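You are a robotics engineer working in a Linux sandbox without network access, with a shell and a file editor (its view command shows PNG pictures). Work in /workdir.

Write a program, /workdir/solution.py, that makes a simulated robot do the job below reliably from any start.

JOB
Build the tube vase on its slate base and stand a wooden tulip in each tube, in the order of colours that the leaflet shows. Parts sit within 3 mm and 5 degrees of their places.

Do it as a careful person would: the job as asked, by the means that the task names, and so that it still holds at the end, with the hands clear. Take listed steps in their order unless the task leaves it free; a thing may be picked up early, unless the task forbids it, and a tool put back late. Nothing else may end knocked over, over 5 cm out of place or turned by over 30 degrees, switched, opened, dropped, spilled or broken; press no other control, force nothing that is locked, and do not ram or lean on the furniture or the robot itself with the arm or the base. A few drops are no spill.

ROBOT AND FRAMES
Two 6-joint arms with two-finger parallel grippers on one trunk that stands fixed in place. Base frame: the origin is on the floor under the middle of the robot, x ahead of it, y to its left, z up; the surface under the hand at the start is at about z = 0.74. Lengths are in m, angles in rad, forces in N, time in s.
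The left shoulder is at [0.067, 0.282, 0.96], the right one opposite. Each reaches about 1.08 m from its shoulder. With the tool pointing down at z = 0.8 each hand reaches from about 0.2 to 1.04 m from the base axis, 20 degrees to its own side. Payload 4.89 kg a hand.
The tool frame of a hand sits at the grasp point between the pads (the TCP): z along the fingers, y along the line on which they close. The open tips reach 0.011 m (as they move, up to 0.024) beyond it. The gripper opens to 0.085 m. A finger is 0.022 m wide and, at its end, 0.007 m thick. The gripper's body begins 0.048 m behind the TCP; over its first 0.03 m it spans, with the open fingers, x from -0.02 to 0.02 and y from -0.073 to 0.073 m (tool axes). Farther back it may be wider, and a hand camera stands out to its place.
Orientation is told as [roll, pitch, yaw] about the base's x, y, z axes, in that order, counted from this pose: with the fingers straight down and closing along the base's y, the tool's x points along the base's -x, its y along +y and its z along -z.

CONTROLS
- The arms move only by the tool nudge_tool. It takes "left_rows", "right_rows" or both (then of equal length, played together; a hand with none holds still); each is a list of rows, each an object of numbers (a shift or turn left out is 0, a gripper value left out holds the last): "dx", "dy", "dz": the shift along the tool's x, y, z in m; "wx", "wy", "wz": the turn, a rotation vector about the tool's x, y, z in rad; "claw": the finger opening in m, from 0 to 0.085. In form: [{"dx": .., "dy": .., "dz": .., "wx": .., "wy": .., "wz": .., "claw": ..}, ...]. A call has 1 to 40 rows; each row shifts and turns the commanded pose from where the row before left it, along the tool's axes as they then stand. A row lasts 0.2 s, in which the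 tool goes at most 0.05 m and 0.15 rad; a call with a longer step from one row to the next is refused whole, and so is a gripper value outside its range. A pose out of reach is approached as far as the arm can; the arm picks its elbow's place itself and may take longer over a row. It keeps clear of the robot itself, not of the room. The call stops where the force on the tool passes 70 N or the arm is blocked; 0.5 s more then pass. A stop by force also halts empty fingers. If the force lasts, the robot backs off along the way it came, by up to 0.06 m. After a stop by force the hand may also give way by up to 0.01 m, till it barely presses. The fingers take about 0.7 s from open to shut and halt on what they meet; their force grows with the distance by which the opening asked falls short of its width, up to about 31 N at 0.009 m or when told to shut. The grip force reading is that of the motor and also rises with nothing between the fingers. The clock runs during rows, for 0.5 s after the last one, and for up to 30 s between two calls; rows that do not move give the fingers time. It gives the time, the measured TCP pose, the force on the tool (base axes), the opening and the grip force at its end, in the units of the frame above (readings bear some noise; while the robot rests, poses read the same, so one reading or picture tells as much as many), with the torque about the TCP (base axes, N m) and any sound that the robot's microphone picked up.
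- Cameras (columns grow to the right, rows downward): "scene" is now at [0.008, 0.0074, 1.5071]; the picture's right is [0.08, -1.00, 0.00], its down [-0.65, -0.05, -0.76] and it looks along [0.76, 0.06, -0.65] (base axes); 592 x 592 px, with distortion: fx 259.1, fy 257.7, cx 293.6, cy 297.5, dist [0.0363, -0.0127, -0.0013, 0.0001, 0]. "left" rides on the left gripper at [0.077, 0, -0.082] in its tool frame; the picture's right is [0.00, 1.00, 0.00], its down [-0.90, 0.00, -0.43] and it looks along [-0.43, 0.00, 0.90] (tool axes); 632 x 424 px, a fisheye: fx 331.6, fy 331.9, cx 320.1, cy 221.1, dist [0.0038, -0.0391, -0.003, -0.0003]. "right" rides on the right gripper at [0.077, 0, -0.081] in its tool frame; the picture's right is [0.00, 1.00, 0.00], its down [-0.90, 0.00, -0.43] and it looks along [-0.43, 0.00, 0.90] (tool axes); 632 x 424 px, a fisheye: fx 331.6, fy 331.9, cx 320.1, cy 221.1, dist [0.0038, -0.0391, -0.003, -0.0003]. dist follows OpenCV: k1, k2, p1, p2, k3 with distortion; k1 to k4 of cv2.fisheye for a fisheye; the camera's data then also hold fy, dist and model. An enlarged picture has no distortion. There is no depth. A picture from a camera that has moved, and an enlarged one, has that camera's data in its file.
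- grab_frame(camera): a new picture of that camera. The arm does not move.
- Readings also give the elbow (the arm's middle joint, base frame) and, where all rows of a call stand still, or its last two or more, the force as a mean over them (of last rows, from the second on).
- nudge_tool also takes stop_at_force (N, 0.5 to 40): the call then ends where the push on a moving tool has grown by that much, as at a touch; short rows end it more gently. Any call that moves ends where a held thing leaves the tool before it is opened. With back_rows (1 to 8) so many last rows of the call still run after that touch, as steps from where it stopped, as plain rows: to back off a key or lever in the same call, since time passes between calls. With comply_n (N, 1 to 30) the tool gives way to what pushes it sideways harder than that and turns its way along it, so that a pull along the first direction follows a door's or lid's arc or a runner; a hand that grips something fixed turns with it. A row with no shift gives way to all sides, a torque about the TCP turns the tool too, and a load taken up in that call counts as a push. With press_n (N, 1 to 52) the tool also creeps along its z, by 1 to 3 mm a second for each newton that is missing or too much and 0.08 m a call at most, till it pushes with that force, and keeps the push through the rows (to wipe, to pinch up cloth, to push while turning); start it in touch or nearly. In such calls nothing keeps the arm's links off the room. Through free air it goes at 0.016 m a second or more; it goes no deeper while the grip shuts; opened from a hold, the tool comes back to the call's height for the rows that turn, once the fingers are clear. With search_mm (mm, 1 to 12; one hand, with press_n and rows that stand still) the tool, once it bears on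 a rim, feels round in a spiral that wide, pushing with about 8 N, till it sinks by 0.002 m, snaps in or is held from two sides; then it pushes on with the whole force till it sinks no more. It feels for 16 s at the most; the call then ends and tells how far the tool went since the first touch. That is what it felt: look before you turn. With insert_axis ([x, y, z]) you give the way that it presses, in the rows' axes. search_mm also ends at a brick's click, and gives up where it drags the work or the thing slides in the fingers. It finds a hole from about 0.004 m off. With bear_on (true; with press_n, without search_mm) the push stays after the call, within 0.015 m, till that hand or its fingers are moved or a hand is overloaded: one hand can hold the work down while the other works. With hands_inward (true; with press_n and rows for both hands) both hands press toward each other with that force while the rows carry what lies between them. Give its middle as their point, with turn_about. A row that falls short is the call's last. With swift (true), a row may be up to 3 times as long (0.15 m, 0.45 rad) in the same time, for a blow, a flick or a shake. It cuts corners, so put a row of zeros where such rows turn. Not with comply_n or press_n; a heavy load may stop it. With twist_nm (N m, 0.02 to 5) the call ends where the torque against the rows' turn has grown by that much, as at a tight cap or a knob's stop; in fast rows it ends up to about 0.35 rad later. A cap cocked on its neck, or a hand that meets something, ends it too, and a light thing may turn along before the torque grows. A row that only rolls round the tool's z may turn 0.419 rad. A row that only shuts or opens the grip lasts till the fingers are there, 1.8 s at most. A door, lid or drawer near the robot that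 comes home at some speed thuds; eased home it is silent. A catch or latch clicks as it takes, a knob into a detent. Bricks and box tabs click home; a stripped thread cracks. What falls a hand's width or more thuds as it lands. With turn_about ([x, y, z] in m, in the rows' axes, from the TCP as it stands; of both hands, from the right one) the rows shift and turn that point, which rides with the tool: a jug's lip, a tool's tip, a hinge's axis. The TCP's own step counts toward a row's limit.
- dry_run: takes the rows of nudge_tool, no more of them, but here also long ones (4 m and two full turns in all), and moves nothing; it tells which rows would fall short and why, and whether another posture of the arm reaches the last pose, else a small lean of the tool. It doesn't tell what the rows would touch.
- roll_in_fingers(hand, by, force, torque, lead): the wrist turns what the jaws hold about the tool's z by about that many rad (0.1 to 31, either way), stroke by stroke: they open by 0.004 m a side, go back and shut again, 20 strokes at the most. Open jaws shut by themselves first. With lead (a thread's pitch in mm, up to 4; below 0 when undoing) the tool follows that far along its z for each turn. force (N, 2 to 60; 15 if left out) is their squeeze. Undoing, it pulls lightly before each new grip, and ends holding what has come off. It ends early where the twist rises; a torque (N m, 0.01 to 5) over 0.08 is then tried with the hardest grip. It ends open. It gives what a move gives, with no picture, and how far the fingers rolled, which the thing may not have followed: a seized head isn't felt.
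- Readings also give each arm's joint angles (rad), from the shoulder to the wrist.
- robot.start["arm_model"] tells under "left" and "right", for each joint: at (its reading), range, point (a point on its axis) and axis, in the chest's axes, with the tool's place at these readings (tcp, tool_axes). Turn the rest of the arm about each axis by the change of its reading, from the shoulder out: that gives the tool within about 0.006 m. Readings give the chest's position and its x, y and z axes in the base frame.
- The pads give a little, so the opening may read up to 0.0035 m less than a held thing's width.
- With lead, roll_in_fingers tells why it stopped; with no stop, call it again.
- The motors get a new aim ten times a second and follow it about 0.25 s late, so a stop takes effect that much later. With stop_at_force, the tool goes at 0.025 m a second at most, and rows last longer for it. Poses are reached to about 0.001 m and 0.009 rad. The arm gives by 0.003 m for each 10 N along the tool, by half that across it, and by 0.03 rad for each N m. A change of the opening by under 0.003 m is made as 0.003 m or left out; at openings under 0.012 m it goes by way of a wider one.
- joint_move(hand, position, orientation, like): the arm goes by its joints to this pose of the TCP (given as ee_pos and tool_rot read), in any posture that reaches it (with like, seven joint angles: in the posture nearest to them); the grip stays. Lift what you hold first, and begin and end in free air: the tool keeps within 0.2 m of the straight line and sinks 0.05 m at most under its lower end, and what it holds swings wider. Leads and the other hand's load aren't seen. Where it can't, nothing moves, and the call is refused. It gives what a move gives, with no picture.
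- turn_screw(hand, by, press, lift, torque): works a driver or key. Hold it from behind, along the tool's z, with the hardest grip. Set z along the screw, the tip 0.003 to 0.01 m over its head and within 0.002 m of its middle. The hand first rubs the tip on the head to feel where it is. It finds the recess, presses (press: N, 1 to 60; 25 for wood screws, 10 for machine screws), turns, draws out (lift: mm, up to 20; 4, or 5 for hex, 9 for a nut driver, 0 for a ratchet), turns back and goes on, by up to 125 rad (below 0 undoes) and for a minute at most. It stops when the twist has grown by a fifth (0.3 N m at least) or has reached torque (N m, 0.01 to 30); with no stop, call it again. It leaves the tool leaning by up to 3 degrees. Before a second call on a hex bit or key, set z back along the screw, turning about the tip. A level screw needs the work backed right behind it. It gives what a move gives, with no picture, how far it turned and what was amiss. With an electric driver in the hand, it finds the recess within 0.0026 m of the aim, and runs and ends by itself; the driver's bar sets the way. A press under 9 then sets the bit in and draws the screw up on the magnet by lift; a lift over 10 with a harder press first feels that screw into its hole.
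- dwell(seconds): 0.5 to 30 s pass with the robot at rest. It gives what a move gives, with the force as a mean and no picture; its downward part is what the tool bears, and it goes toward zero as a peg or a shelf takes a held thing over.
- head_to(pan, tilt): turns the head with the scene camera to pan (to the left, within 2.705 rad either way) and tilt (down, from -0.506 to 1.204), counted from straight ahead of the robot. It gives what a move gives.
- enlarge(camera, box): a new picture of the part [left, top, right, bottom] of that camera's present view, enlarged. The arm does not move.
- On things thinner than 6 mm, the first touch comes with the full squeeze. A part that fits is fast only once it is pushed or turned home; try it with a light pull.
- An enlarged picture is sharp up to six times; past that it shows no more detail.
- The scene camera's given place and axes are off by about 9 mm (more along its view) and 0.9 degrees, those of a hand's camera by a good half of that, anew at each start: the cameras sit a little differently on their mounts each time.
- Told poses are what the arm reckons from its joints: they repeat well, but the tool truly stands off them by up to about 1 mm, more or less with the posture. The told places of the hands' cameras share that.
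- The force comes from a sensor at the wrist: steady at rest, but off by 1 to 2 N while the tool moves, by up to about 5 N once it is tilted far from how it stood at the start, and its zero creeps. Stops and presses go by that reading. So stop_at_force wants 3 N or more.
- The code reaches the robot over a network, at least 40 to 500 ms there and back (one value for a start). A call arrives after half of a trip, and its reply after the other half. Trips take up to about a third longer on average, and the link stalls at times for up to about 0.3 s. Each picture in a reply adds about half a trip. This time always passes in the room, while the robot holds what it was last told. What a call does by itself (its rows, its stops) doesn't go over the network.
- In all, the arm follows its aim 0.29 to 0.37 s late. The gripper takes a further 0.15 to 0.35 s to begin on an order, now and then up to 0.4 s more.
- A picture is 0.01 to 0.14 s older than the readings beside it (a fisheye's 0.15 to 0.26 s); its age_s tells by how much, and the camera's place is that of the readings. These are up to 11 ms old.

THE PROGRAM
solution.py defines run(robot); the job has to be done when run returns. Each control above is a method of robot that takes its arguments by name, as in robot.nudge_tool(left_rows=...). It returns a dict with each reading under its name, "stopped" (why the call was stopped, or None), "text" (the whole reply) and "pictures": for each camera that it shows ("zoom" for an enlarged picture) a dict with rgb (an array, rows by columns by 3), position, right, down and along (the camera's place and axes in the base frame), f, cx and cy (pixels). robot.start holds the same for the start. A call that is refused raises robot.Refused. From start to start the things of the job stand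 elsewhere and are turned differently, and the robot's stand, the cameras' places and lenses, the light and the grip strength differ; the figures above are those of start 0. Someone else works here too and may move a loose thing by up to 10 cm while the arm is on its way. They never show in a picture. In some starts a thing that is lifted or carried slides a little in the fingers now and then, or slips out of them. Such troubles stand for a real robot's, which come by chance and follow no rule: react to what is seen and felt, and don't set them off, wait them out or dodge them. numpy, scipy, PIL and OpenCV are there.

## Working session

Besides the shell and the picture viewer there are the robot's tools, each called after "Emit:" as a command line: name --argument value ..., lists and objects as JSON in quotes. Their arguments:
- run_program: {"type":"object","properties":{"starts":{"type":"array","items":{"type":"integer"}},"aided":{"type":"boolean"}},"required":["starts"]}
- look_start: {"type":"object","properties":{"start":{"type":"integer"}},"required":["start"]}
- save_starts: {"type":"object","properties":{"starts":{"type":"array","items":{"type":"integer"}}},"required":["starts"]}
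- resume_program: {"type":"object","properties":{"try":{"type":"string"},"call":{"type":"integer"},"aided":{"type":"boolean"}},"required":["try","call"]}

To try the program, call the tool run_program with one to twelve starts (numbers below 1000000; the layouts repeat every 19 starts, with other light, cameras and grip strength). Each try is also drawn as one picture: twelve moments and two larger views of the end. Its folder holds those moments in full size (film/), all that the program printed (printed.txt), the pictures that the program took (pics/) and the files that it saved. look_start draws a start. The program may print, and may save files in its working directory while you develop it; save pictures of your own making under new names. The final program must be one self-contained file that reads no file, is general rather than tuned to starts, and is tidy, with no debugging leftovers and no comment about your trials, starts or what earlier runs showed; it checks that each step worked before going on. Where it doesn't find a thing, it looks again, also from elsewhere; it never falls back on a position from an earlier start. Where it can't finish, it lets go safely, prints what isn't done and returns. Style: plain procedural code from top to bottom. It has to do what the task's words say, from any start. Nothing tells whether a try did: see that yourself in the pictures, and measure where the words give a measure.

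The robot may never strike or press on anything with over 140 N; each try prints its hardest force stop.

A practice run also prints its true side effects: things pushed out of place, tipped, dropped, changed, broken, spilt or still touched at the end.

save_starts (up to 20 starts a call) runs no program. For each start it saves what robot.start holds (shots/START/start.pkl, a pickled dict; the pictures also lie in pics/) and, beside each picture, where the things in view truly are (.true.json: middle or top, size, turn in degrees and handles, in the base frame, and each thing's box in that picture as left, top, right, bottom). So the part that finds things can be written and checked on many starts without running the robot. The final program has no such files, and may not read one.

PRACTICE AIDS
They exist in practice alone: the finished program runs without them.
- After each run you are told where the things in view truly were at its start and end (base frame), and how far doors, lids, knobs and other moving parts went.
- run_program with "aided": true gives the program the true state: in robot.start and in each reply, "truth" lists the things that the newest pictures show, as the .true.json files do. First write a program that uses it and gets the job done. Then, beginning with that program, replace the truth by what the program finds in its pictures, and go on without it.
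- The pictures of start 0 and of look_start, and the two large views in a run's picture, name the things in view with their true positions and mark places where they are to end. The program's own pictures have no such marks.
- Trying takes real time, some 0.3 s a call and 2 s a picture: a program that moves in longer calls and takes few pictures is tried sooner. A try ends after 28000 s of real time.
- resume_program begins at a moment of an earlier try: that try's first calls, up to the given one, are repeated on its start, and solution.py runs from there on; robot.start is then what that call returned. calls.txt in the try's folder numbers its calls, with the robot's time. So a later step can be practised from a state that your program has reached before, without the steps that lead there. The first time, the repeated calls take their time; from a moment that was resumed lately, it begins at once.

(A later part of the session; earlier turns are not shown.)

```bash
cd /workdir && sed -n 960,1400p solution.py
```

```text
def find_upright(pictures, name, guess, reach):
    """The pose of a standing upright near the guess, or None."""
    cover = all_but(name)
    pose = search(pictures, "upright", guess, guess, (reach, reach, 0, 0, 0, 0.1), 0.001, cover)
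    pose, share, _ = refine(pictures, "upright", pose, pose, np.array([0.01, 0.01, 0.001, 0.01, 0.005, 0.05]), cover)
    return pose if share > 0.6 else None


def hue_of(colour):
    """A colour as a point in the colour wheel, with the camera's flattening of bright tones undone."""
    hue, saturation, _ = cv2.cvtColor(np.float32([[colour / (262 - colour)]]), cv2.COLOR_RGB2HSV)[0, 0]
    return saturation * np.array([np.cos(np.radians(hue)), np.sin(np.radians(hue))])


def flower_colour(pictures, pose):
    """The colour of a tulip's head where it is darkest, because sunlight washes the colours out."""
    points = apply(pose, np.vstack([ring(0, 0, z, radius)[:, :3] for z in np.arange(0.214, 0.234, 0.002) for radius in (0.006, 0.0115)]))
    colours = np.vstack([sample(picture["image"], to_pixels(picture, points)) for picture in pictures])
    return np.median(colours[np.argsort(colours.sum(axis=1))[:len(colours) // 4]], axis=0)


def lying(foot, heading):
    """The pose of a round part that lies level, with its x upward."""
    return shift(*foot) @ turn(z=heading) @ turn(y=np.pi / 2) @ turn(z=np.pi)


def find_tulips(pictures, middle, radius, height):
    """The poses of the tulips that lie at this height round a place."""
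    views = [top_view(picture, middle, height, radius, 0.002) for picture in pictures]
    green, points = np.mean([greenness(image) * inside for image, inside, _ in views], axis=0).astype(np.float32), views[0][2]
    centre, tracks = (len(green) - 1) / 2, []
    for heading in np.arange(-90, 90, 1.5):
        to_image = cv2.getRotationMatrix2D((centre, centre), heading, 1)
        ridge = cv2.blur(cv2.warpAffine(green, to_image, green.shape, flags=cv2.INTER_LINEAR | cv2.WARP_INVERSE_MAP), (3, 80))
        ridge -= np.maximum(np.roll(ridge, 6, axis=1), np.roll(ridge, -6, axis=1))
        tracks.append(cv2.warpAffine(ridge, to_image, green.shape))
    headings, scores = np.radians(np.argmax(tracks, axis=0) * 1.5 - 90), np.max(tracks, axis=0)
    found = []
    while scores.max() > 0.4:
        at = np.unravel_index(scores.argmax(), scores.shape)
        way = np.array([np.cos(headings[at]), np.sin(headings[at]), 0])
        scores[(np.abs((points - points[at]) @ np.cross((0, 0, 1), way)) < 0.02) & (np.abs((points - points[at]) @ way) < 0.2)] = 0
        track = points[at] + np.arange(-0.2, 0.2, 0.001)[:, None] * way
        profile = sum(greenness(sample(picture["image"], to_pixels(picture, track))) for picture in pictures)
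        pivot = shift(*track[np.convolve(profile, np.ones(200), "same").argmax()]) @ turn(z=headings[at])
        fits = [refine(pictures, "tulip", pivot @ lying((-0.1 * np.cos(flip), 0, 0), flip), pivot, LYING, reaches=(0.002, 0.0013, 0.001))
                for flip in (0, np.pi)]
        matches = [sum(likeness(picture, "tulip", fit[0], fit[0][None], 0.001)[0] for picture in pictures) for fit in fits]
        pose, share, _ = fits[np.argmax(matches)]
        if share > 0.35:
            found.append(pose)
    return found


def find_leaflet(picture, middle):
    guess = shift(*middle)
    pose = search([picture], "leaflet", guess, guess, (0.1, 0.14, 0, 0, 0, 0.14), 0.003)
    slack = np.array([0.02, 0.02, 0.002, 0.005, 0.02, 0.1])
    pose, share, _ = refine([picture], "leaflet", pose, pose, slack, reaches=(0.006, 0.003, 0.002, 0.001))
    return pose if share > 0.25 else None


def read_strip(camera, leaflet):
    """The colours of the five flowers in the leaflet's view from above, from left to right. None if unclear."""
    picture = photograph(camera, apply(leaflet, around(on_leaflet(*STRIP), 0.075)))
    pose, share, _ = refine([picture], "leaflet", leaflet, leaflet, np.array([0.005, 0.005, 0.005, 0.003, 0.003, 0.003]))
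    colours = []
    for place in range(-2, 3):
        dot = [on_leaflet(STRIP[0] + place * DOT_PITCH + a, STRIP[1] + b) for a, b in ring(0, 0, 0, 0.002, 12)[:, :2]]
        colours.append(np.median(sample(picture["image"], to_pixels(picture, apply(pose, dot))), axis=0))
    return colours if share > 0.6 else None


# ---------------------------------------------------------------------------------------------
# Seeking a part that has been moved or has fallen
# ---------------------------------------------------------------------------------------------

SLENDER = ("upright", "tube", "tulip")      # the parts that are long along their own z


# What pictures show at the least of a thing that is really there: the agreement of the edges at its low end,
# along its middle and at its high end, and its tint.
EVIDENCE = {"upright": (0.06, 0.13, 0.03, 0), "tube": (0.02, 0.035, 0.02, 0.14), "tulip": (-0.1, 0.06, 0.04, 0.16),
            "slate": (0.07, 0.07, 0.07, 0), "vase": (0.05, 0.04, 0.05, 0)}


def long_axis(kind):
    return 2 if kind in SLENDER else 1


def tints_of(picture, kind, pose, cover):
    """How green a tube, or a tulip's stem, looks in this pose, at as many places as are in view."""
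    if kind == "tulip":
        return list(stem_tints(picture, pose, pose[None], cover, 0.003)[0])
    score, share = glassiness(picture, pose[None], [])
    return [score[0] / max(share[0], 0.1)] * int(20 * share[0])


def is_there(pictures, kind, pose, cover):
    """True if the pictures show a thing in this pose. Its ends count for themselves, as the rest looks the same if it shifts."""
    ends, found = corners_of(kind, np.eye(4))[:, long_axis(kind)], [[], [], [], []]
    for picture in pictures:
        points, directions = visible_edges(picture, kind, pose, cover)
        if len(points) >= 10:
            sections = np.digitize((apply(inverse(pose), points)[:, long_axis(kind)] - ends.min()) / np.ptp(ends), (0.18, 0.8))
            for section, value in zip(sections, agreement(picture, points, directions, np.eye(4)[None], 0.001)[0]):
                found[section].append(value)
        if kind in ("tube", "tulip"):
            found[3] += tints_of(picture, kind, pose, cover)
    margins = [np.mean(values) - least for values, least in zip(found, EVIDENCE.get(kind, (0.12,) * 4)) if len(values) >= 15]
    return len(margins) > 0 and min(margins) > 0


def middle_of(kind, pose):
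    corners = corners_of(kind, np.eye(4))
    return apply(pose, (corners.min(axis=0) + corners.max(axis=0)) / 2)


def rests_of(kind, every=None):
    """The ways in which a part can rest on a level top, with its middle over the origin: all that look
    different, or else one for every so many degrees."""
    standing, fallen = np.eye(4), turn(x=np.pi / 2)
    ways = {"upright": ((standing, 180, 8), (fallen, 360, 5)), "tube": ((standing, 1, 1), (fallen, 180, 5)),
            "tulip": ((turn(x=1.515), 360, 3),)}.get(kind, ((standing, 180, 2.5),))
    return [turn(z=np.radians(yaw - 90)) @ shift(*-middle_of(kind, axes)[:2], -corners_of(kind, axes)[:, 2].min()) @ axes
            for axes, span, step in ways for yaw in (np.arange(0, 360, every) if every else np.arange(0, span, step))]


def unexplained(picture):
    """A copy of the picture in which the edges of the known things do not count."""
    weight = np.ones(picture["image"].shape[:2], np.float32)
    for name in state["things"]:
        if pose_of(name) is not None and name != "rest":
            points, _ = visible_edges(picture, kind_of(name), pose_of(name), all_but(name))
            distances = np.linalg.norm(points - camera_pose(picture)[:3, 3], axis=1)
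            for pixel, distance in zip(to_pixels(picture, points), distances):
                cv2.circle(weight, np.round(pixel).astype(int), int(np.ceil(0.0022 * picture["f"] / distance)), 0, -1)
    return {**{key: value for key, value in picture.items() if isinstance(key, str)}, "weight": weight}


def resemblance(picture, kind, guess, poses, tolerance, cover=()):
    """The likeness of the edges, and for a tube also that of its tint."""
    scores = likeness(picture, kind, guess, poses, tolerance, cover)
    if kind == "tube":
        scores += 0.25 * glassiness(picture, poses, [pose_of(name) for name in TUBES if pose_of(name) is not None])[0]
    return scores


def best_of(kind, scored, count):
    """The best few of these (score, pose) pairs that are not nearly the same."""
    kept = []
    for _, pose in sorted(scored, key=lambda pair: -pair[0]):
        if all(np.linalg.norm(middle_of(kind, pose) - middle_of(kind, other)) > 0.015 or abs(pose[:3, 2] @ other[:3, 2]) < 0.95 for other in kept):
            kept.append(pose)
    return kept[:count]


def leads_in(picture, kind, place, radius):
    """The likeliest resting poses of a part round a place, going by this picture alone."""
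    scored, bare = [], {**picture, "cover": []}
    for rest in rests_of(kind):
        guess = shift(*place) @ rest
        poses = poses_round(kind, guess, shift(*place), (radius, radius, 0, 0, 0, 0), 0.003)
        scores = resemblance(bare, kind, guess, poses, 0.003)
        scored.append((scores.max(), poses[scores.argmax()]))
    return best_of(kind, scored, 3)


def fit_freely(pictures, kind, pose):
    """Fits a pose that may be a little off in any way. Gives how like the part it looks, and the pose."""
    cover, pivot = all_but(), pose @ shift(*middle_of(kind, np.eye(4)))
    spin = 0.0 if "profile" in SHAPES[kind] else 1.0
    ranges = (0.003, 0.003, 0.005, 0.04, 0.04, 0.2 * spin) if kind in SLENDER else (0.003, 0.005, 0.003, 0.02, 0.1, 0.02)
    pose = search(pictures, kind, pose, pivot, ranges, 0.0015, cover)
    pose, _, _ = refine(pictures, kind, pose, pivot, np.array([0.005, 0.005, 0.005, 0.05, 0.05, 0.1 * spin]), cover)
    return np.mean([resemblance(picture, kind, pose, pose[None], 0.001, cover)[0] for picture in pictures]), pose


def follow_lead(pictures, eye, kind, lead):
    """Settles a lead by all pictures: the part may lie higher, and lean, in ways that look the same from that eye."""
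    ray = unit(eye - middle_of(kind, lead))
    lead, across = shift(*0.02 * ray) @ lead, unit(np.cross(ray, lead[:3, long_axis(kind)]))
    pivot = shift(*middle_of(kind, lead))
    pivot[:3, :3] = np.c_[np.cross(across, ray), across, ray]
    ranges = (0.011, 0.005, 0.045, 0.0 if "profile" in SHAPES[kind] else 0.2, 0.6 if kind in SLENDER else 0.25, 0.05)
    return fit_freely(pictures, kind, search(pictures, kind, lead, pivot, ranges, 0.003, all_but()))


def follow_drop(pictures, kind, last):
    """Looks for a part that has come nearly straight down from where it was last."""
    drop = max(0.0, corners_of(kind, last)[:, 2].min() - state["table"])
    guess = shift(z=-drop / 2) @ last
    ranges = (0.01, 0.01, drop / 2 + 0.005, 0.15, 0.15, 0.0)
    return fit_freely(pictures, kind, search(pictures, kind, guess, shift(*middle_of(kind, guess)), ranges, 0.003, all_but()))


def free_hand_for(place):
    """The empty hand whose shoulder is nearer to a place."""
    return min(HANDS, key=lambda hand: (state["held"][hand] is not None, np.linalg.norm(state["shoulder"][hand] - place)))


def turned_over(kind, pose):
    middle = middle_of(kind, np.eye(4))
    return pose @ shift(*middle) @ turn(x=np.pi) @ shift(*-middle)


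def examine(kind, pose, last):
    """Looks at a supposed part from near by and from several sides. Gives its pose, or None if it is not there."""
    middle, hand = middle_of(kind, pose), free_hand_for(pose[:3, 3])
    pictures = close_ups(kind, pose, ("scene", OTHER[hand]), 0.025)
    for lean in (0.1, 0.55):
        view(hand, middle, 0.28, -SIDE[hand] * np.pi / 2, lean)
        pictures += close_ups(kind, pose, [hand], 0.025)
    park(hand)
    score, pose = fit_freely([unexplained(picture) for picture in pictures], kind, pose)
    if kind == "tube" and pose[2, 2] < 0.7:
        ends = [fit_freely(pictures[2:], kind, end) for end in (pose, turned_over(kind, pose))]
        pose = max(ends, key=lambda end: end[0] - 0.2 * apart(end[1], last))[1]
    pose, _, _ = refine(pictures, kind, pose, pose, np.array([0.001, 0.001, 0.001, 0.005, 0.005, 0.005]), all_but())
    return pose if score > 0.1 and is_there(pictures, kind, pose, all_but()) else None


def seek(kind, last):
    """The pose of a lost part, sought round where it was last and then farther off. None if it is nowhere."""
    for ahead, aside in ((0, 0), (0, 0), (-1, 0), (1, 0), (0, -1), (0, 1), (-1, -1), (-1, 1), (1, -1), (1, 1)):
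        x, y, _ = middle_of(kind, last) + (0.2 * ahead, 0.26 * aside, 0)
        place = np.array([np.clip(x, 0.6, 1.0), np.clip(y, -0.55, 0.42), state["table"] + 0.01])
        hand, region = free_hand_for(place), patch(place, 0.2, 0.2, 0.1)
        pictures = [photograph(camera, region) for camera in ("scene", OTHER[hand])]
        view(hand, place, 0.42, lean=0.2)
        pictures = [unexplained(picture) for picture in (*pictures, photograph(hand, region))]
        park(hand)
        scored = [follow_drop(pictures, kind, last)]
        scored += [follow_lead(pictures, camera_pose(picture)[:3, 3], kind, lead)
                   for picture in pictures for lead in leads_in(picture, kind, place, 0.16)]
        for pose in best_of(kind, [pair for pair in scored if pair[0] > 0.12], 2):
            pose = examine(kind, pose, last)
            if pose is not None:
                return pose
    return None


# ---------------------------------------------------------------------------------------------
# Taking stock
# ---------------------------------------------------------------------------------------------

UPRIGHTS = ("first upright", "second upright")
TUBES = tuple(f"tube {number}" for number in range(1, 6))
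TULIPS = tuple(f"tulip {number}" for number in range(1, 6))


def set_slate(pose):
    """Notes where the slate is, and with it all that has been built on it."""
    note("slate", "slate", pose)
    for name, place in state["places"].items():
        note(name, kind_of(name), pose @ place)
    built = [(kind_of(name), place) for name, place in state["places"].items() if kind_of(name) not in ("tube", "tulip")]
    built.append(("slate", np.eye(4)))
    SHAPES["vase"] = {
        "edges": np.vstack([np.c_[apply(place, SHAPES[kind]["edges"][:, :3]), SHAPES[kind]["edges"][:, 3:] @ place[:3, :3].T]
                            for kind, place in built]),
        "boxes": np.vstack([SHAPES[kind]["boxes"] + np.r_[place[:3, 3], 0, 0, 0, 0] for kind, place in built])}


def set_backdrop():
    """Keeps the arms out of the space behind the farthest part, where other things stand and overhang."""
    tubes = [corners_of("tube", pose_of(name))[:, 0].max() for name in TUBES if pose_of(name) is not None]
    state["far bound"] = max(state["far bound"], pose_of("slate")[0, 3] + 0.13, *tubes)
    state["backdrop"] = [(shift(state["far bound"] + room + 0.2, -0.3, state["table"] + height), np.array([0.2, 0.8, half]), 0)
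                         for room, height, half in ((0.028, 0.12, 0.12), (0.0, 0.285, 0.045))]


def level_frame(pose, height):
    """A level frame at this height along a part's z, with its x along the part if that lies."""
    lies = abs(pose[2, 2]) < 0.5
    return shift(*apply(pose, (0, 0, height))) @ turn(z=np.arctan2(pose[1, 2], pose[0, 2]) if lies else yaw_of(pose))


def spot(cameras, name, reach):
    """Looks at a thing from where these cameras are. True if it is within `reach` of where it was thought to be."""
    kind, guess = "vase" if name == "slate" else kind_of(name), pose_of(name)
    cover = all_but(name, *state["places"]) if kind == "vase" else all_but(name)
    pictures = close_ups(kind, guess, cameras, reach + 0.005)
    pivot = level_frame(guess, 0.1 if kind == "tulip" else 0.0)
    turning = 0.0 if kind == "tube" and guess[2, 2] > 0.7 else 1.0
    pose = search(pictures, kind, guess, pivot, (reach, reach, 0, 0, 0, turning * 4 * reach), 0.001, cover)
    pose, _, _ = refine(pictures, kind, pose, pivot, np.array([0.005, 0.005, 0.0001, 0.0002, 0.0002, 0.05 * turning]), cover)
    if not (is_there(pictures, kind, pose, cover) or kind == "vase" and is_there(pictures, name, pose, all_but(name))):
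        return False
    if kind == "vase":
        set_slate(pose)
    else:
        note(name, kind, pose)
    return True


def find_again(name):
    """Seeks a thing whose place is not known, with the hands high enough to pass over it."""
    kind = "vase" if name == "slate" else kind_of(name)
    state["keep over"] = 0.28 if kind == "vase" else 0.16
    pose = seek(kind, state["last seen"][name])
    state["keep over"] = 0.0
    if pose is None:
        raise Impasse(f"the {name} cannot be found")
    if kind == "vase":
        set_slate(shift(*pose[:2, 3], state["table"]) @ turn(z=(yaw_of(pose) + np.pi / 2) % np.pi - np.pi / 2))
    else:
        note(name, kind, pose)
    if kind == "tulip":
        state["colours"][name] = flower_colour(close_ups(kind, pose, ("scene", "left")), pose)


def find_lost():
    for name in state["things"]:
        if pose_of(name) is None:
            find_again(name)


def check_vase():
    """Looks whether the vase still stands where it did, and finds it again if not."""
    if pose_of("slate") is not None and not spot(CAMERAS, "slate", 0.004):
        lose("slate", "slate", pose_of("slate"))
        for name in state["places"]:
            note(name, kind_of(name), None)
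    if pose_of("slate") is None:
        find_again("slate")


def take_stock():
    """Looks whether each loose thing still is where it was, and finds those again that are not."""
    for name in ("wide rail", "narrow rail", *UPRIGHTS, *TUBES, *TULIPS):
        if name not in state["places"] and pose_of(name) is not None and not spot(CAMERAS, name, 0.004):
            lose(name, kind_of(name), pose_of(name))
    find_lost()
    set_backdrop()


def calibrate_cameras():
    """Gives True if the pictures of each hand's camera agree with each other once it is calibrated."""
    slate, block = pose_of("slate")[:3, 3], pose_of("block")[:3, 3]
    pictures = [photograph("scene", patch(slate - (0.1, 0, 0), 0.2, 0.2, 0.03)),
                photograph("scene", patch((slate + block) / 2, 0.2, 0.33, 0.03))]
    for hand in HANDS:
        pictures += calibration_views(hand)
        park(hand)
        pictures.append(photograph(hand, np.vstack([corners_of(name, pose_of(name), 0.02) for name in FLAT])))
    for rough in (True, False, False):
        sightings = [sighting for picture in pictures for sighting in sightings_in(picture, rough)]
        agreed = calibrate(sightings)
    cameras = [sighting[0]["camera"] for good, sighting in zip(agreed, sightings) if good]
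    return all(cameras.count(hand) >= 6 for hand in HANDS)


def survey_uprights():
    for name, (x, y) in zip(UPRIGHTS, BLOCK_SLOTS):
        guess = pose_of("block") @ shift(x, y, BLOCK_HEIGHT)
        lose(name, "upright", guess)
        note(name, "upright", find_upright(close_ups("upright", guess, ("scene", "right")), name, guess, 0.006))


def survey_tubes():
    """Finds the tubes from the lookouts, and any that are missing with the right hand at other places."""
    middle, poses = pose_of("block")[:3, 3] + (0.02, 0.1, 0), []
    region = patch(middle, 0.28, 0.3, TUBE_LENGTH)
    for heading in (None, 0.0, 1.2, -0.6):
        if heading is not None:
            view("right", middle, 0.5, heading, 0.8, heading)
        poses += find_tubes([photograph(camera, region) for camera in CAMERAS], middle, 0.38, 5 - len(poses), poses)
        if len(poses) == 5:
            break
    park("right")
    for name, pose in itertools.zip_longest(TUBES, poses):
        lose(name, "tube", shift(*middle))
        note(name, "tube", pose)


def survey_tulips():
    """Finds the tulips and the rest on which they lie, if need be with the left hand right over them."""
    middle = pose_of("slate")[:3, 3] + (-0.08, 0.32, 0.029)
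    for distance in (None, 0.4):
        if distance is not None:
            view("left", middle, distance)
        pictures = [photograph(camera, patch(middle, 0.21, 0.21, 0.02)) for camera in ("scene", "left")]
        poses = find_tulips(pictures, middle, 0.27, middle[2])[:5]
        if len(poses) == 5:
            break
    park("left")
    if len(poses) < 3:
        raise Impasse("the tulips cannot be found")
    middle = np.mean([middle_of("tulip", pose) for pose in poses], axis=0)
    heading = np.median([np.arctan2(pose[1, 2], pose[0, 2]) for pose in poses])
    note("rest", "rest", shift(*middle[:2], state["table"]) @ turn(z=heading))
    state["left bound"] = max(state["left bound"], middle[1] + 0.26)
    for name, pose in itertools.zip_longest(TULIPS, poses):
        lose(name, "tulip", poses[0])
        if pose is not None:
            note(name, "tulip", pose)
            state["colours"][name] = flower_colour(pictures, pose)


def read_leaflet():
    """Finds the leaflet and reads the order of the colours, by the scene camera and else by a hand's."""
    foot = pose_of("slate")[:3, 3] + (0.13, 0.2, 0)
    for camera in CAMERAS:
        if camera != "scene":
            view(camera, foot + (0.06, 0, 0.12), 0.5, lean=0.9)
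        leaflet = find_leaflet(photograph(camera, patch(foot + (0.06, 0, 0), 0.1, 0.3, 0.28)), foot)
        state["wanted"] = None if leaflet is None else read_strip(camera, leaflet)
        if camera != "scene":
            park(camera)
        if state["wanted"] is not None:
            return note("leaflet", "leaflet", leaflet)
    raise Impasse("the order of the colours cannot be read from the leaflet")


def survey():
    for hand in HANDS:
        park(hand)
    turn_head(0.0, 0.65)
    for _ in range(3):
        state["things"].clear()
        find_flat_parts()
        if calibrate_cameras():
            break
    else:
        raise Impasse("the cameras' pictures do not agree with each other")
    set_slate(pose_of("slate"))
    state["near bound"] = min(corners_of(name, pose_of(name))[:, 0].min() for name in FLAT)
    read_leaflet()
    survey_uprights()
    survey_tubes()
    survey_tulips()
    find_lost()
    set_backdrop()
    state["keep over"] = 0.0


# ---------------------------------------------------------------------------------------------
# Choosing the hand and the grip
```

```bash
cd /workdir && sed -n 1400,1730p solution.py
```

```text
# Choosing the hand and the grip
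# ---------------------------------------------------------------------------------------------

CLEAR = 0.03        # the fingers come down on a part, and leave it, straight over this height
CARRY = 0.045       # how far over its place a part is lifted, and how far over its opening it arrives

# For each kind of part: the room beside it for the open fingers, how far over its opening it is lined up,
# the push that seats it, in how many turns about its z it is the same, and the heights over its seat at
# which it enters an opening.
ROOM = {"upright": 0.009, "wide rail": 0.007, "narrow rail": 0.007, "tube": 0.008, "tulip": 0.009}
HOVER = {"upright": 0.008, "wide rail": 0.008, "narrow rail": 0.008, "tube": 0.008, "tulip": 0.018}
PUSH = {"upright": 14, "wide rail": 14, "narrow rail": 14, "tube": 8, "tulip": 4}
TURNS = {"upright": 2, "wide rail": 2, "narrow rail": 2, "tube": 24, "tulip": 24}
ENTRIES = {"upright": (TENON,), "wide rail": (UPRIGHT_TOP - LOWER_STEP, UPPER_STEP - LOWER_STEP),
           "narrow rail": (UPRIGHT_TOP - UPPER_STEP,), "tulip": (TUBE_LENGTH - TUBE_FLOOR,),
           "tube": tuple(step + SOCKET_DEPTH for step in (UPPER_STEP + RAIL_HEIGHT, LOWER_STEP + RAIL_HEIGHT, 0.0))}


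def width_of(kind, held_at):
    """How wide a part is between the fingers."""
    if kind == "upright":
        return 0.012 if abs(held_at[1, 1]) > 0.7 else 0.038
    return {"wide rail": 0.056, "narrow rail": 0.042, "tube": 2 * TUBE_RADIUS, "tulip": 2 * STEM_RADIUS}[kind]


def opening_for(kind, held_at, leaving=False):
    """How far the fingers open round a part; they leave a tulip widely, because it then leans on the rim of its tube."""
    return 0.045 if leaving and kind == "tulip" else width_of(kind, held_at) + 2 * ROOM[kind]


def grip(kind, lean, low, depth, along=0.0, spin=0.0):
    """The tool's pose in a part's frame: the pads reach down to `low`, and `depth` past the part's middle."""
    tips = turn(z=spin) @ shift(along, 0, low + depth * np.cos(lean) + 0.011 * abs(np.sin(lean))) @ turn(y=-lean) @ DOWN
    return tips @ shift(z=depth - finger_reach(width_of(kind, tips)))


def tip_grip(kind, lean, low):
    """A grip by the very tips, for a part that lies on the table."""
    past = {"upright": 0.004, "tube": 0.0095, "tulip": 0.006}[kind]
    return grip(kind, lean, low, (past - 0.011 * abs(np.cos(lean))) / abs(np.sin(lean)), spin=np.pi / 2 * (kind == "upright"))


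def grips_of(kind, fallen):
    """The grips by which a kind of part can be brought to its seat, each with a price."""
    if fallen:
        low, best = {"upright": (0.06, 1.0), "tube": (TUBE_LENGTH - 0.021, 0.9), "tulip": (LEAF_FOOT - 0.025, 1.35)}[kind]
        return [(tip_grip(kind, side * lean, low), 0.5 * abs(lean - best) + 0.2 * (side < 0))
                for lean in (0.9, 1.05, 1.2, 1.35, 1.5) for side in (1, -1)]
    if kind == "upright":
        return [(grip(kind, lean, low, 0.014), 0.3 * abs(lean - 0.5) + price)
                for lean in (-0.3, 0.0, 0.25, 0.5, 0.7, 0.9, 1.1) for low, price in ((0.064, 0.0), (0.078, 0.15))]
    if kind == "tube":
        return [(grip(kind, lean, TUBE_LENGTH - 0.021, 0.009), 0.5 * abs(lean - 0.7)) for lean in (0.0, 0.3, 0.5, 0.7, 0.9, 1.1)]
    if kind == "tulip":
        return [(grip(kind, lean, LEAF_FOOT - 0.025, 0.009), 0.5 * abs(lean - 1.3)) for lean in (1.05, 1.2, 1.35, 1.5)]
    return [(grip(kind, lean, 0.002, 0.005, along, np.pi / 2), abs(lean - 0.1) + 12 * abs(along))
            for lean in (-0.4, -0.2, 0.0, 0.2, 0.4, 0.6) for along in (0.0, -0.024, 0.024, -0.05, 0.05)]


def has_fallen(name):
    pose = pose_of(name)
    if kind_of(name) == "tulip":
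        return apply(pose, (0, 0, 0.13))[2] < state["table"] + 0.024
    return kind_of(name) in SLENDER and pose[2, 2] < 0.7


def raised(pose, height):
    return shift(z=height) @ pose


def last_height(kind, held_at):
    """How far over its seat a part is let go, because lower down the fingers would meet the rim of its opening."""
    if kind not in ("tube", "tulip"):
        return 0.0
    tips = apply(held_at, [(x, 0, finger_reach(width_of(kind, held_at))) for x in (-0.011, 0.011)])
    return max(0.0, ENTRIES[kind][0] + 0.0025 - tips[:, 2].min())


def way_out(hand, tool, opening, boxes, rise):
    """The cost and the end of the best way for empty fingers from a grip: up by `rise`, then up or back."""
    balls, best = gripper_balls(opening), (np.inf, None)
    if crowding(hand, [tool], balls, boxes) < np.inf:
        for share in (0.0, 0.5, 1.0) if rise else (1.0,):
            end = shift(*0.08 * unit(np.array([0, 0, 1 - share]) - share * tool[:3, 2])) @ raised(tool, rise)
            cost = crowding(hand, way_through([tool, raised(tool, rise), end], 0.025), balls, boxes) + 0.1 * abs(share - 0.5)
            best = min(best, (cost, end), key=lambda way: way[0])
    return best


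def awkwardness(hand, tool):
    """A small price for a wrist that is turned away from the way the arm comes."""
    outward = tool[:2, 3] - state["shoulder"][hand][:2]
    return 0.08 * (lean_and_spin(tool)[1] - np.arctan2(outward[1], outward[0])) ** 2


def best_pick(hand, name, held_at, boxes):
    """The cost, the grip in the part's frame and the stand-off pose for taking a part by one of its like grips.
    A grip that has been tried before costs more."""
    kind, options = kind_of(name), [(np.inf, None, None)]
    for step in range(TURNS[kind]):
        turned = turn(z=2 * np.pi * step / TURNS[kind]) @ held_at
        tool = pose_of(name) @ turned
        if tool[2, 2] < -0.3:
            cost, stand_off = way_out(hand, tool, opening_for(kind, held_at), boxes, CLEAR)
            cost += sum(apart(tool, tried) < 0.012 and angle_between(tool, tried) < 0.2 for tried in state["tried"])
            options.append((cost + awkwardness(hand, tool) + 5 * tool[2, 1] ** 2, turned, stand_off))
    return min(options, key=lambda option: option[0])


def best_place(hand, kind, held_at, seat, boxes):
    """The cost, the turn of the part about its z and the way out, for setting it on its seat by this grip."""
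    options = [(np.inf, None, None)]
    for step in range(TURNS[kind]):
        spin = turn(z=2 * np.pi * step / TURNS[kind])
        tool = seat @ spin @ held_at
        last = raised(tool, last_height(kind, held_at))
        way = way_through([last, raised(tool, ENTRIES[kind][0] + CARRY)], 0.025)
        cost = crowding(hand, way, gripper_balls(width_of(kind, held_at)), boxes)
        if cost < np.inf:
            leaving, stand_off = way_out(hand, last, opening_for(kind, held_at, leaving=True), boxes, 0.0 if kind == "tulip" else CLEAR)
            options.append((cost + leaving / 2 + awkwardness(hand, tool), spin, stand_off))
    return min(options, key=lambda option: option[0])


def best_plan(names, seat):
    """The part of these, the hand, the grip and the stand-off pose that bring it to its seat with the most room."""
    best, least, kind = None, np.inf, kind_of(names[0])
    for fallen in {has_fallen(name) for name in names}:
        for hand, (held_at, price) in itertools.product(HANDS, grips_of(kind, fallen)):
            if price < least:
                price += best_place(hand, kind, held_at, seat, obstacles(names if len(names) == 1 else ()))[0]
            for name in names:
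                if price < least and has_fallen(name) == fallen:
                    cost, turned, stand_off = best_pick(hand, name, held_at, obstacles([name]))
                    if price + cost < least:
                        best, least = (name, hand, turned, stand_off), price + cost
    return best


def best_rescue(names):
    """A plan for merely getting hold of one of these parts, where none can go straight to its seat."""
    kind, options = kind_of(names[0]), [(np.inf, None)]
    lows = {"upright": (0.042, 0.066), "tube": (0.005, 0.03, 0.06, 0.09, 0.115), "tulip": (0.04, 0.08, 0.12)}.get(kind, ())
    for name, hand, low, slant, side in itertools.product(names, HANDS, lows, np.arange(-0.9, 1.0, 0.3), (1, -1)):
        cost, turned, stand_off = best_pick(hand, name, tip_grip(kind, side * (np.pi / 2 + slant), low), obstacles([name]))
        options.append((cost + 0.3 * abs(slant) + 3 * abs(low - np.mean(lows)), (name, hand, turned, stand_off)))
    return min(options, key=lambda option: option[0])[1]


def free_spots():
    """Places on the table where the kit lay, before the block and the slate, and on top of these two."""
    tops = [apply(pose_of(name), (0, 0, SHAPES[name]["height"])) for name in ("block", "slate")]
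    return tops + [np.array([state["near bound"] + ahead, y, state["table"]]) for ahead in (0.03, 0.08, 0.13)
                   for y in np.arange(tops[0][1] - 0.05, tops[1][1] + 0.11, 0.05)]


def propped(pose, angle):
    """A lying tulip's pose with its head lifted by this angle, or its foot if the angle is below zero."""
    end = shift(*apply(pose, (0, 0, HEAD_MIDDLE if angle < 0 else 0.0)))
    return end @ turn(*angle * unit(np.cross(pose[:3, 2], (0, 0, 1)))) @ inverse(end) @ pose


def best_spot(hand, rest, angle, boxes):
    """The cost, the part's pose, the tool's and the stand-off pose for resting the held part like this on free ground."""
    name, hold = state["held"][hand]
    kind, load, best = kind_of(name), part_balls(kind_of(name)), (np.inf, None, None, None)
    spins = [rest @ turn(z=2 * np.pi * step / TURNS[kind]) for step in range(TURNS[kind])]
    rest = min(spins, key=lambda pose: round((propped(pose, angle) @ inverse(hold))[2, 2], 3))
    for part in [shift(*place) @ rest for place in free_spots()]:
        tool = propped(part, angle) @ inverse(hold)
        if tool[2, 2] < -0.3 and corners_of(kind, part)[:, 0].min() > state["near bound"] - 0.005:
            cost = awkwardness(hand, tool) + 0.5 * (part[2, 2] < 0.7)
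            cost += crowding(hand, [raised(tool, 0.008)], np.c_[apply(hold, load[:, :3]), load[:, 3]], boxes, room=0.03)
            if cost < best[0]:
                leaving, stand_off = way_out(hand, tool, finger_gap(hand) + 2 * ROOM[kind], boxes, CLEAR)
                best = min(best, (cost + leaving, part, tool, stand_off), key=lambda option: option[0])
    return best


def ways_to_rest(hand):
    """The part's pose, the tool's and the stand-off pose for putting the held part down, the best first.
    A tulip that has swung in the fingers may be let go as soon as one of its ends is down."""
    (name, hold), boxes, options = state["held"][hand], obstacles(), []
    kind, (origin, taken_at) = kind_of(name), state["taken from"][name]
    for angle in (0.0, -0.15, 0.15, -0.3, 0.3, -0.6, 0.6) if kind == "tulip" else (0.0,):
        tool = propped(origin, angle) @ inverse(hold)
        cost, stand_off = way_out(hand, tool, finger_gap(hand) + 2 * ROOM[kind], boxes, CLEAR)
        found = [(cost - 3, origin, tool, stand_off)] + [best_spot(hand, rest, angle, boxes) for rest in rests_of(kind, 30)]
        options += [(cost + 3 * abs(angle), *way) for cost, *way in found if cost < np.inf]
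    options.sort(key=lambda option: option[0])
    return [option[1:] for option in options[:12]] + [(origin, taken_at, raised(taken_at, 0.08))]


# ---------------------------------------------------------------------------------------------
# Taking a part and fitting it
# ---------------------------------------------------------------------------------------------

def seat_of(place):
    return pose_of("slate") @ place


def check_grip(hand, name, width):
    if not width - 0.0045 < finger_gap(hand) < width + 0.0035:
        raise Trouble(f"the fingers are {1000 * finger_gap(hand):.0f} mm apart, and the {name} is {1000 * width:.0f} mm across")


def lift_clear(hand):
    """Goes up till the fingers and their load are free of everything, and inward where the reach asks for it."""
    start, balls, boxes = state["aim"][hand], carried_balls(hand), obstacles()
    inward = unit(state["shoulder"][hand][:2] - start[:2, 3])
    for pull, height in itertools.product((0.0, 0.02, 0.06), np.arange(CARRY, 0.2, 0.015)):
        goal = shift(*pull * inward, height) @ start
        if crowding(hand, [goal], balls, boxes) < np.inf:
            return move(hand, [goal], pace=0.4)


def pick(name, hand, held_at, stand_off):
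    kind, opening = kind_of(name), opening_for(kind_of(name), held_at)
    state["tried"].append(pose_of(name) @ held_at)
    park(OTHER[hand])
    travel(hand, stand_off, opening)
    for reach in (0.012, 0.004):
        if not spot([hand], name, reach):
            raise Trouble(f"the {name} is no longer where it was")
        tool = pose_of(name) @ held_at
        settle(hand, raised(tool, CLEAR))
    feel(hand, [raised(tool, height) for height in (0.025, 0.02, 0.015, 0.011, 0.008, 0.005, 0.003, 0.0015, 0.0)], 6)
    if state["readings"]["stopped"] and apart(tool_pose(hand), tool) > 0.003:
        raise Trouble(f"the fingers met something on their way down to the {name}")
    set_fingers(hand, 0.0)
    try:
        check_grip(hand, name, width_of(kind, held_at))
    except Trouble:
        set_fingers(hand, opening)
        raise
    slip = twist_of(inverse(tool_pose(hand)) @ tool)
    state["held"][hand] = (name, step_of(slip * (1, 0, 1, 0, 1, 0)) @ inverse(held_at))
    state["taken from"][name] = (pose_of(name), tool)
    note(name, kind, None)
    lift_clear(hand)
    measure_hold(hand)


def held_pose(hand):
    return tool_pose(hand) @ state["held"][hand][1]


def cover_of_vase(hand):
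    kind = kind_of(state["held"][hand][0])
    return all_but("slate", *state["places"]) + ([] if kind == "tube" else placed_boxes(kind, held_pose(hand)))


def watch(hand, later):
    """Brings the free hand's camera to see the held part from the side, where its sliding shows best."""
    free, kind, part = OTHER[hand], kind_of(state["held"][hand][0]), held_pose(hand)
    points = apply(part, part_balls(kind)[:, :3])
    points = np.vstack([points, np.tile(raised(part, -0.04)[:3, 3], (len(points) // 2, 1))])
    target, cover, options = points.mean(axis=0), covering_boxes(free, [hand]) + all_but("slate", *state["places"]), []
    for heading, lean, spin in itertools.product(np.arange(-2.1, 2.2, 0.3), (0.15, 0.4, 0.7, 1.0), (0.0, 1.0)):
        for distance, aside in itertools.product((0.26, 0.33, 0.43), (0.0, -0.35, 0.35)):
            pose = looking(free, target, distance, leaning(heading, lean, spin * heading), aside)
            eye = (pose @ state["mount"][free])[:3, 3]
            slant = 1 - abs(unit(target - eye) @ tool_pose(hand)[:3, 1])
            options.append((3 * slant + 2 * distance + 0.2 * abs(aside) + 0.5 * apart(pose, tool_pose(free)), eye, pose))
    boxes, balls, best, least = obstacles(arm=hand, later=later), gripper_balls(0.085), None, np.inf
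    for cost, eye, pose in sorted(options, key=lambda option: option[0]):
        if cost < least:
            cost += crowding(free, [pose], balls, boxes, room=0.04)
        if cost < least:
            cost += 4 * hidden(eye, points, cover).mean()
        if cost < least and route(free, pose, 0.085) is not None:
            best, least = pose, cost
    if best is not None and apart(best, state["aim"][free]) > 0.03:
        travel(free, best, 0.085)


def measure_vase(hand, seat, camera):
    """Looks where the vase stands, just before this hand adds to it."""
    guess, kind, cover = pose_of("slate"), kind_of(state["held"][hand][0]), cover_of_vase(hand)
    pictures = close_ups("vase", guess, [camera])
    if kind in ("upright", "tube"):
        pictures.append(photograph(camera, patch(seat[:3, 3], 0.055, 0.06, ENTRIES[kind][0])))
    pivot = shift(*seat[:2, 3], guess[2, 3]) @ turn(z=yaw_of(guess))
    pose = search(pictures, "vase", guess, pivot, (0.006, 0.006, 0, 0, 0, 0.02), 0.001, cover)
    pose, _, _ = refine(pictures, "vase", pose, pivot, np.array([0.005, 0.005, 0.0001, 0.0002, 0.0002, 0.02]), cover)
    if not is_there(pictures, "vase", pose, cover):
        raise Trouble("the vase no longer stands as it did")
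    set_slate(pose)


def side_view(hand, seat):
    """The free hand's picture of the held part and its seat, set straight by the vase that it shows."""
    kind, slate = kind_of(state["held"][hand][0]), pose_of("slate")
    picture = photograph(OTHER[hand], np.vstack([corners_of(kind, held_pose(hand), 0.025), patch(seat[:3, 3], 0.05, 0.06, -0.02)]))
    pose, share, _ = refine([picture], "vase", slate, seat, np.array([0.001, 0.001, 0.001, 0.0002, 0.0002, 0.001]), cover_of_vase(hand))
    if share > 0.35:
        picture["told"] = slate @ inverse(pose) @ picture["told"]
    return picture


def find_hold(hand):
    """Seeks a part that has swung or slid far in the fingers, and notes how it lies there if it is found."""
    name, hold = state["held"][hand]
    kind, tool = kind_of(name), tool_pose(hand)
    pivot = tool @ pinch_of(hand) @ turn(y=np.arctan2(*hold[[0, 2], long_axis(kind)]))
    pictures = [unexplained(photograph(camera, around(pivot[:3, 3], 0.18))) for camera in CAMERAS]
    body, fits = np.array([ball for ball in gripper_balls(finger_gap(hand)) if ball[2] < -0.05]), [(-1.0, tool @ hold)]
    for swung in [pivot @ turn(y=swing) for swing in np.arange(-1.8, 1.9, 0.3)]:
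        guess = swung @ inverse(pivot) @ tool @ hold
        score, pose = fit_freely(pictures, kind, search(pictures, kind, guess, swung, (0.012, 0, 0.11, 0, 0.16, 0), 0.003, all_but()))
        inside = apply(inverse(tool) @ pose, part_balls(kind)[:, None, :3])
        past_body = kind == "tulip" and (inverse(tool) @ pose)[0, 2] * hold[0, 2] < 0
        if not past_body and (np.linalg.norm(inside - body[:, :3], axis=2) > 0.7 * body[:, 3]).all():
            fits.append((score, pose))
    _, pose = max(fits, key=lambda fit: fit[0])
    if is_there(pictures, kind, pose, all_but()):
        state["held"][hand] = (name, inverse(tool) @ pose)


def measure_hold(hand, seat=None):
    """Looks at how the part now lies in the fingers, in which it may have slid and turned."""
    name, hold = state["held"][hand]
    kind, tool, cover = kind_of(name), tool_pose(hand), all_but(name)
    guess = tool @ hold
    check_grip(hand, name, width_of(kind, inverse(hold)))
    pictures = close_ups(kind, guess, CAMERAS if seat is None else [hand], 0.025) + ([] if seat is None else [side_view(hand, seat)])
    pivot = shift(*(tool @ pinch_of(hand))[:3, 3]) @ turn(z=yaw_of(tool @ turn(z=np.pi / 2)) - np.pi / 2)
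    fits = []
    for ranges, favour in (((0.002, 0, 0.002, 0, 0.02, 0), 1.15), ((0.01, 0, 0.006 if "rail" in kind else 0.028, 0, 0.3, 0), 1.0)):
        pose = search(pictures, kind, guess, pivot, ranges, 0.001, cover)
        pose, _, _ = refine(pictures, kind, pose, pivot, np.array([0.002, 0.001, 0.002, 0.003, 0.02, 0.003]), cover)
```

```bash
cd /workdir && sed -n 1730,2000p solution.py
```

```text
        pose, _, _ = refine(pictures, kind, pose, pivot, np.array([0.002, 0.001, 0.002, 0.003, 0.02, 0.003]), cover)
        possible = seat is None or pose[2, 3] > seat[2, 3] - 0.008
        fits.append((possible * favour * sum(likeness(picture, kind, pose, pose[None], 0.0007, cover)[0] for picture in pictures), pose))
    _, pose = max(fits, key=lambda fit: fit[0])
    seen = is_there(pictures, kind, pose, cover)
    if seen:
        state["held"][hand] = (name, inverse(tool) @ pose)
    if not seen or np.linalg.norm(twist_of(inverse(guess) @ pose)[3:]) > 0.11:
        find_hold(hand)
        raise Trouble(f"the {name} does not lie in the fingers as it should")


def misfit(hand, seat):
    """How far the held part is beside its seat, how far it has yet to go down, and by what angle it leans."""
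    kind, pose = kind_of(state["held"][hand][0]), inverse(seat) @ held_pose(hand)
    return np.hypot(*pose[:2, 3]), pose[2, 3] - last_height(kind, inverse(state["held"][hand][1])), np.arccos(min(1.0, pose[2, 2]))


def lower(hand, seat):
    """Lowers the held part till it bears on something, slowly where it enters an opening."""
    kind, start = kind_of(state["held"][hand][0]), state["aim"][hand]
    top = height = (start @ state["held"][hand][1])[2, 3] - seat[2, 3]
    last, poses = last_height(kind, inverse(state["held"][hand][1])), []
    while height > (last if last > 0.002 else -0.004):
        near = min(abs(height - 0.001 - entry) for entry in (*ENTRIES[kind], last))
        height -= np.clip(near - 0.003, 0.001, 0.005)
        poses.append(raised(start, height - top))
    feel(hand, poses, PUSH[kind])


def feel_round(hand, kind):
    """Feels for the opening in a small spiral while the part bears on its rim."""
    before = tool_pose(hand)
    play(hand, [], rest=5, press_n=PUSH[kind], search_mm=3.0, insert_axis=[float(v) for v in -before[2, :3]])
    state["aim"][hand] = tool_pose(hand)


def over_seat(hand, place, spin, height):
    """The tool's pose that puts the held part at this height over its opening."""
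    name, hold = state["held"][hand]
    return raised(seat_of(place) @ spin @ inverse(hold), ENTRIES[kind_of(name)][0] + height)


def stand_up(hand, goal):
    """Turns a lying part upright, as high as the goal but well back from the vase, and looks how it is held then."""
    start = state["aim"][hand]
    inward = unit(state["shoulder"][hand][:2] - start[:2, 3])
    for pull, share in itertools.product((0.1, 0.05, 0.0), (1.0, 0.7)):
        via = shift(*share * (start - goal)[:2, 3] + pull * inward) @ goal
        if crowding(hand, [via], carried_balls(hand), obstacles(arm=OTHER[hand])) < 1 and route(hand, via):
            travel(hand, via)
            return measure_hold(hand)


def line_up(hand, place):
    """Brings the held part just over its opening. Gives the way out for the hand, from where it lets go."""
    name, hold = state["held"][hand]
    kind = kind_of(name)
    cost, spin, stand_off = best_place(hand, kind, inverse(hold), seat_of(place), obstacles())
    if cost == np.inf:
        raise Trouble(f"the {name} cannot be brought to its place as it is held")
    last = raised(seat_of(place) @ spin @ inverse(hold), last_height(kind, inverse(hold)))
    if held_pose(hand)[2, 2] < 0.7:
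        stand_up(hand, over_seat(hand, place, spin, CARRY))
    if "rail" in kind:
        travel(hand, shift(*-0.09 * pose_of("slate")[:3, 0]) @ over_seat(hand, place, spin, CARRY))
        measure_vase(hand, seat_of(place), hand)
    travel(hand, over_seat(hand, place, spin, CARRY))
    watch(hand, [last, stand_off])
    measure_hold(hand, seat_of(place))
    move(hand, [over_seat(hand, place, spin, HOVER[kind])], pace=0.4)
    if "rail" not in kind:
        measure_vase(hand, seat_of(place), OTHER[hand] if kind == "tulip" else hand)
    measure_hold(hand, seat_of(place))
    settle(hand, over_seat(hand, place, spin, HOVER[kind] / 2))
    return inverse(last) @ stand_off


def insert(hand, seat):
    """Lowers the part that is lined up. Gives True once the cameras show it on its seat."""
    kind = kind_of(state["held"][hand][0])
    for attempt in range(3):
        lower(hand, seat)
        measure_hold(hand, seat)
        beside, left, lean = misfit(hand, seat)
        if max(beside, -left) > (0.007 if kind == "tulip" else 0.003) or lean > 0.045:
            return False
        if left < (0.005 if kind == "tulip" else 0.002):
            return True
        if attempt < 2 and kind != "tulip":
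            feel_round(hand, kind)
    return False


def is_seated(name, place):
    """Looks whether a part that has been let go sits on its seat. A tulip may lean, and shows only above its tube."""
    kind, seat, cover = kind_of(name), seat_of(place), all_but(name)
    pictures = close_ups(kind, seat, CAMERAS, 0.03 if kind == "tulip" else 0.015)
    pivot, beside, lean, tolerance = seat @ shift(*middle_of(kind, np.eye(4))), 0.002, 0.015, 0.001
    if kind == "tulip":
        cover.append((seat @ shift(z=TUBE_LENGTH / 2), np.array([0.02, 0.02, TUBE_LENGTH / 2]), 0))
        pivot, beside, lean, tolerance = seat @ shift(z=TUBE_LENGTH), 0.008, 0.11, 0.0014
    pose = search(pictures, kind, seat, pivot, (beside, beside, 0.007, lean, lean, 0), tolerance, cover)
    pose, _, _ = refine(pictures, kind, pose, pivot, np.array([0.001, 0.001, 0.003, 0.01, 0.01, 0.005]), cover)
    off = inverse(seat) @ pose
    return abs(off[2, 3]) < (0.008 if kind == "tulip" else 0.004) and is_there(pictures, kind, pose, cover)


def set_seated(name, place):
    state["places"][name] = place
    set_slate(pose_of("slate"))


def assemble(hand, place):
    name = state["held"][hand][0]
    kind = kind_of(name)
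    for _ in range(3):
        way_back = line_up(hand, place)
        if insert(hand, seat_of(place)):
            break
        lift_clear(hand)
    else:
        raise Trouble(f"the {name} does not go down to its seat")
    set_fingers(hand, opening_for(kind, inverse(state["held"][hand][1]), leaving=True))
    state["held"][hand] = None
    set_seated(name, place)
    tool = state["aim"][hand]
    move(hand, [raised(tool, 0.0 if kind == "tulip" else CLEAR), tool @ way_back], pace=0.5)
    if not is_seated(name, place):
        raise Trouble(f"the {name} has not stayed on its seat")


# ---------------------------------------------------------------------------------------------
# The steps, and going on after one went wrong
# ---------------------------------------------------------------------------------------------

# The leaflet's steps: what they are called, the kind of part, and its place in the slate's frame.
ORDINALS = ("first", "second", "third", "fourth", "fifth")
STEPS = ([(f"the {side} upright", "upright", shift(0, SIDE[side] * SLOT, SLATE_HEIGHT)) for side in HANDS]
         + [("the wide rail", "wide rail", shift(z=SLATE_HEIGHT + LOWER_STEP)),
            ("the narrow rail", "narrow rail", shift(z=SLATE_HEIGHT + UPPER_STEP))]
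         + [(f"the {ordinal} tube from the left", "tube", shift(0, y, SLATE_HEIGHT - SOCKET_DEPTH))
            for ordinal, y in zip(ORDINALS, HOLES)]
         + [(f"the {ordinal} tulip from the right", "tulip", shift(0, y, SLATE_HEIGHT - SOCKET_DEPTH + TUBE_FLOOR))
            for ordinal, y in zip(ORDINALS, HOLES[::-1])])


def open_steps():
    return [step for step in STEPS if not any(np.allclose(step[2], place) for place in state["places"].values())]


def parts_for(kind, place):
    """The loose parts that may go to a place. The tulips are shared out by how their colours match the leaflet's."""
    names = [name for name in state["things"] if kind_of(name) == kind and name not in state["places"]]
    if kind != "tulip":
        return names
    tubes = [other[1, 3] for _, other_kind, other in open_steps() if other_kind == kind]
    dots = [state["wanted"][np.abs(HOLES - y).argmin()] for y in tubes]
    unlike = [[np.sum((hue_of(dot) - hue_of(state["colours"][name])) ** 2) for name in names] for dot in dots]
    return [names[linear_sum_assignment(unlike)[1][tubes.index(place[1, 3])]]]


def put_down(hand):
    """Puts the held part where it came from or on free ground, so that it can be taken again; at worst, straight down."""
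    name, start = state["held"][hand][0], state["aim"][hand]
    kind, drop = kind_of(name), corners_of(kind_of(name), held_pose(hand))[:, 2].min() - state["table"]
    seat = seat_of(next(place for _, other, place in open_steps() if other == kind))
    ways = [(2, raised(held_pose(hand), -drop), raised(start, -drop), start, drop)]
    for rest, tool, stand_off in ways_to_rest(hand):
        height = next((height for height in (CARRY, 0.08, 0.12, 0.18) if route(hand, raised(tool, height))), None)
        if height is not None:
            note(name, kind, rest)
            ways.append((best_plan([name], seat) is None, rest, tool, stand_off, height))
            note(name, kind, None)
        if ways[-1][0] == 0:
            break
    worth, rest, tool, stand_off, height = min(ways, key=lambda way: way[0])
    if worth < 2:
        travel(hand, raised(tool, height))
    feel(hand, [raised(tool, level) for level in (*np.arange(height, 0.007, -0.004), *np.arange(0.006, -0.003, -0.001))], 7)
    set_fingers(hand, finger_gap(hand) + 2 * ROOM[kind])
    state["held"][hand] = None
    note(name, kind, rest)
    move(hand, [raised(state["aim"][hand], CLEAR), stand_off], pace=0.4)


def clear_hands():
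    """Lets things come to rest, notes what has left the fingers, puts down what has not, and parks both hands."""
    state["readings"] = state["robot"].dwell(seconds=1.5)
    for hand in HANDS:
        state["aim"][hand] = tool_pose(hand)
        if state["held"][hand]:
            set_fingers(hand, 0.0)
        if state["held"][hand] and finger_gap(hand) < 0.003:
            name = state["held"][hand][0]
            lose(name, kind_of(name), held_pose(hand))
            state["held"][hand] = None
        if finger_gap(hand) < 0.08:
            lift_clear(hand)
    for hand in sorted(HANDS, key=lambda hand: state["held"][hand] is not None):
        if state["held"][hand]:
            put_down(hand)
        park(hand)


def check_seats():
    """Looks at the seats that were filled last, down to a part that is there, and at the next for parts that slid in."""
    borne = None
    for name, place in reversed(list(state["places"].items())):
        if borne in (None, kind_of(name)):
            if is_seated(name, place):
                borne = kind_of(name)
            else:
                del state["places"][name]
                lose(name, kind_of(name), seat_of(place))
    set_slate(pose_of("slate"))
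    for _, kind, place in open_steps():
        for name in [name for name in parts_for(kind, place) if pose_of(name) is None or apart(pose_of(name), seat_of(place)) < 0.02][:1]:
            if is_seated(name, place):
                set_seated(name, place)


def add_part(kind, place):
    """Brings a part to its place, or first to where it can be taken better."""
    names = parts_for(kind, place)
    plan = best_plan(names, seat_of(place))
    if plan is not None:
        pick(*plan)
        return assemble(plan[1], place)
    plan = best_rescue(names)
    if plan is None:
        raise Trouble(f"no hand can take a {kind} where it lies")
    name, hand = plan[:2]
    pick(*plan)
    put_down(hand)
    park(hand)
    lose(name, kind, pose_of(name))
    find_lost()


def build():
    """Does the steps in their order. After trouble, and at the end, it looks how things stand."""
    unsure = False
    for _ in range(len(STEPS) + 16):
        try:
            if unsure or not open_steps():
                clear_hands()
                check_vase()
                check_seats()
                take_stock()
                unsure = False
                if not open_steps():
                    return
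            add_part(*open_steps()[0][1:])
        except Trouble as trouble:
            print(f"Trouble: {trouble}.")
            unsure = True
    clear_hands()


def run(robot):
    try:
        begin(robot)
        survey()
        build()
    except (Trouble, Impasse, robot.Refused) as trouble:
        print(f"Stopped: {trouble}.")
    undone = [title for title, _, _ in open_steps()]
    print("Not done: " + ", ".join(undone) + "." if undone else "The vase is built and the tulips stand in the leaflet's order.")
```

```bash
cd /workdir && grep -n "except Trouble as trouble" -B14 -A8 src/80_run.py && sed -n '/^def run/,$p' src/80_run.py && cat dev/ed.py
```

```text
112-    """Does the steps in their order. After trouble, and at the end, it looks how things stand."""
113-    unsure = False
114-    for _ in range(len(STEPS) + 16):
115-        try:
116-            if unsure or not open_steps():
117-                clear_hands()
118-                check_vase()
119-                check_seats()
120-                take_stock()
121-                unsure = False
122-                if not open_steps():
123-                    return
124-            snapshot()  # dev
125-            add_part(*open_steps()[0][1:])
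126:        except Trouble as trouble:
127-            log('TROUBLE', str(trouble))
128-            print(f"Trouble: {trouble}.")
129-            unsure = True
130-    clear_hands()
131-
132-
133-def run(robot):
134-    try:
def run(robot):
    try:
        if resumed(robot): set_slate(pose_of("slate")); return build()  # dev
        begin(robot)
        survey()
        build()
    except (Trouble, Impasse, robot.Refused) as trouble:
        print(f"Stopped: {trouble}.")
    undone = [title for title, _, _ in open_steps()]
    print("Not done: " + ", ".join(undone) + "." if undone else "The vase is built and the tulips stand in the leaflet's order.")
import re
def sub(f,a,b):
    f='/workdir/src/'+f; s=open(f).read(); assert s.count(a)==1,(f,s.count(a),a); open(f,'w').write(s.replace(a,b))
def func(f,name,new):
    """replace the top-level function `name`"""
    f='/workdir/src/'+f; s=open(f).read()
    m=re.search(r'^def %s\(.*?(?=^\S|\Z)'%name,s,re.S|re.M); assert m,name
    m=re.search(r'^def %s\(.*?\n(?=\n\n\S|\n*\Z)'%name,s,re.S|re.M)
    open(f,'w').write(s[:m.start()]+(new.strip('\n')+'\n' if new.strip() else '')+(s[m.end():] if new.strip() else s[m.end():].lstrip('\n')))
```

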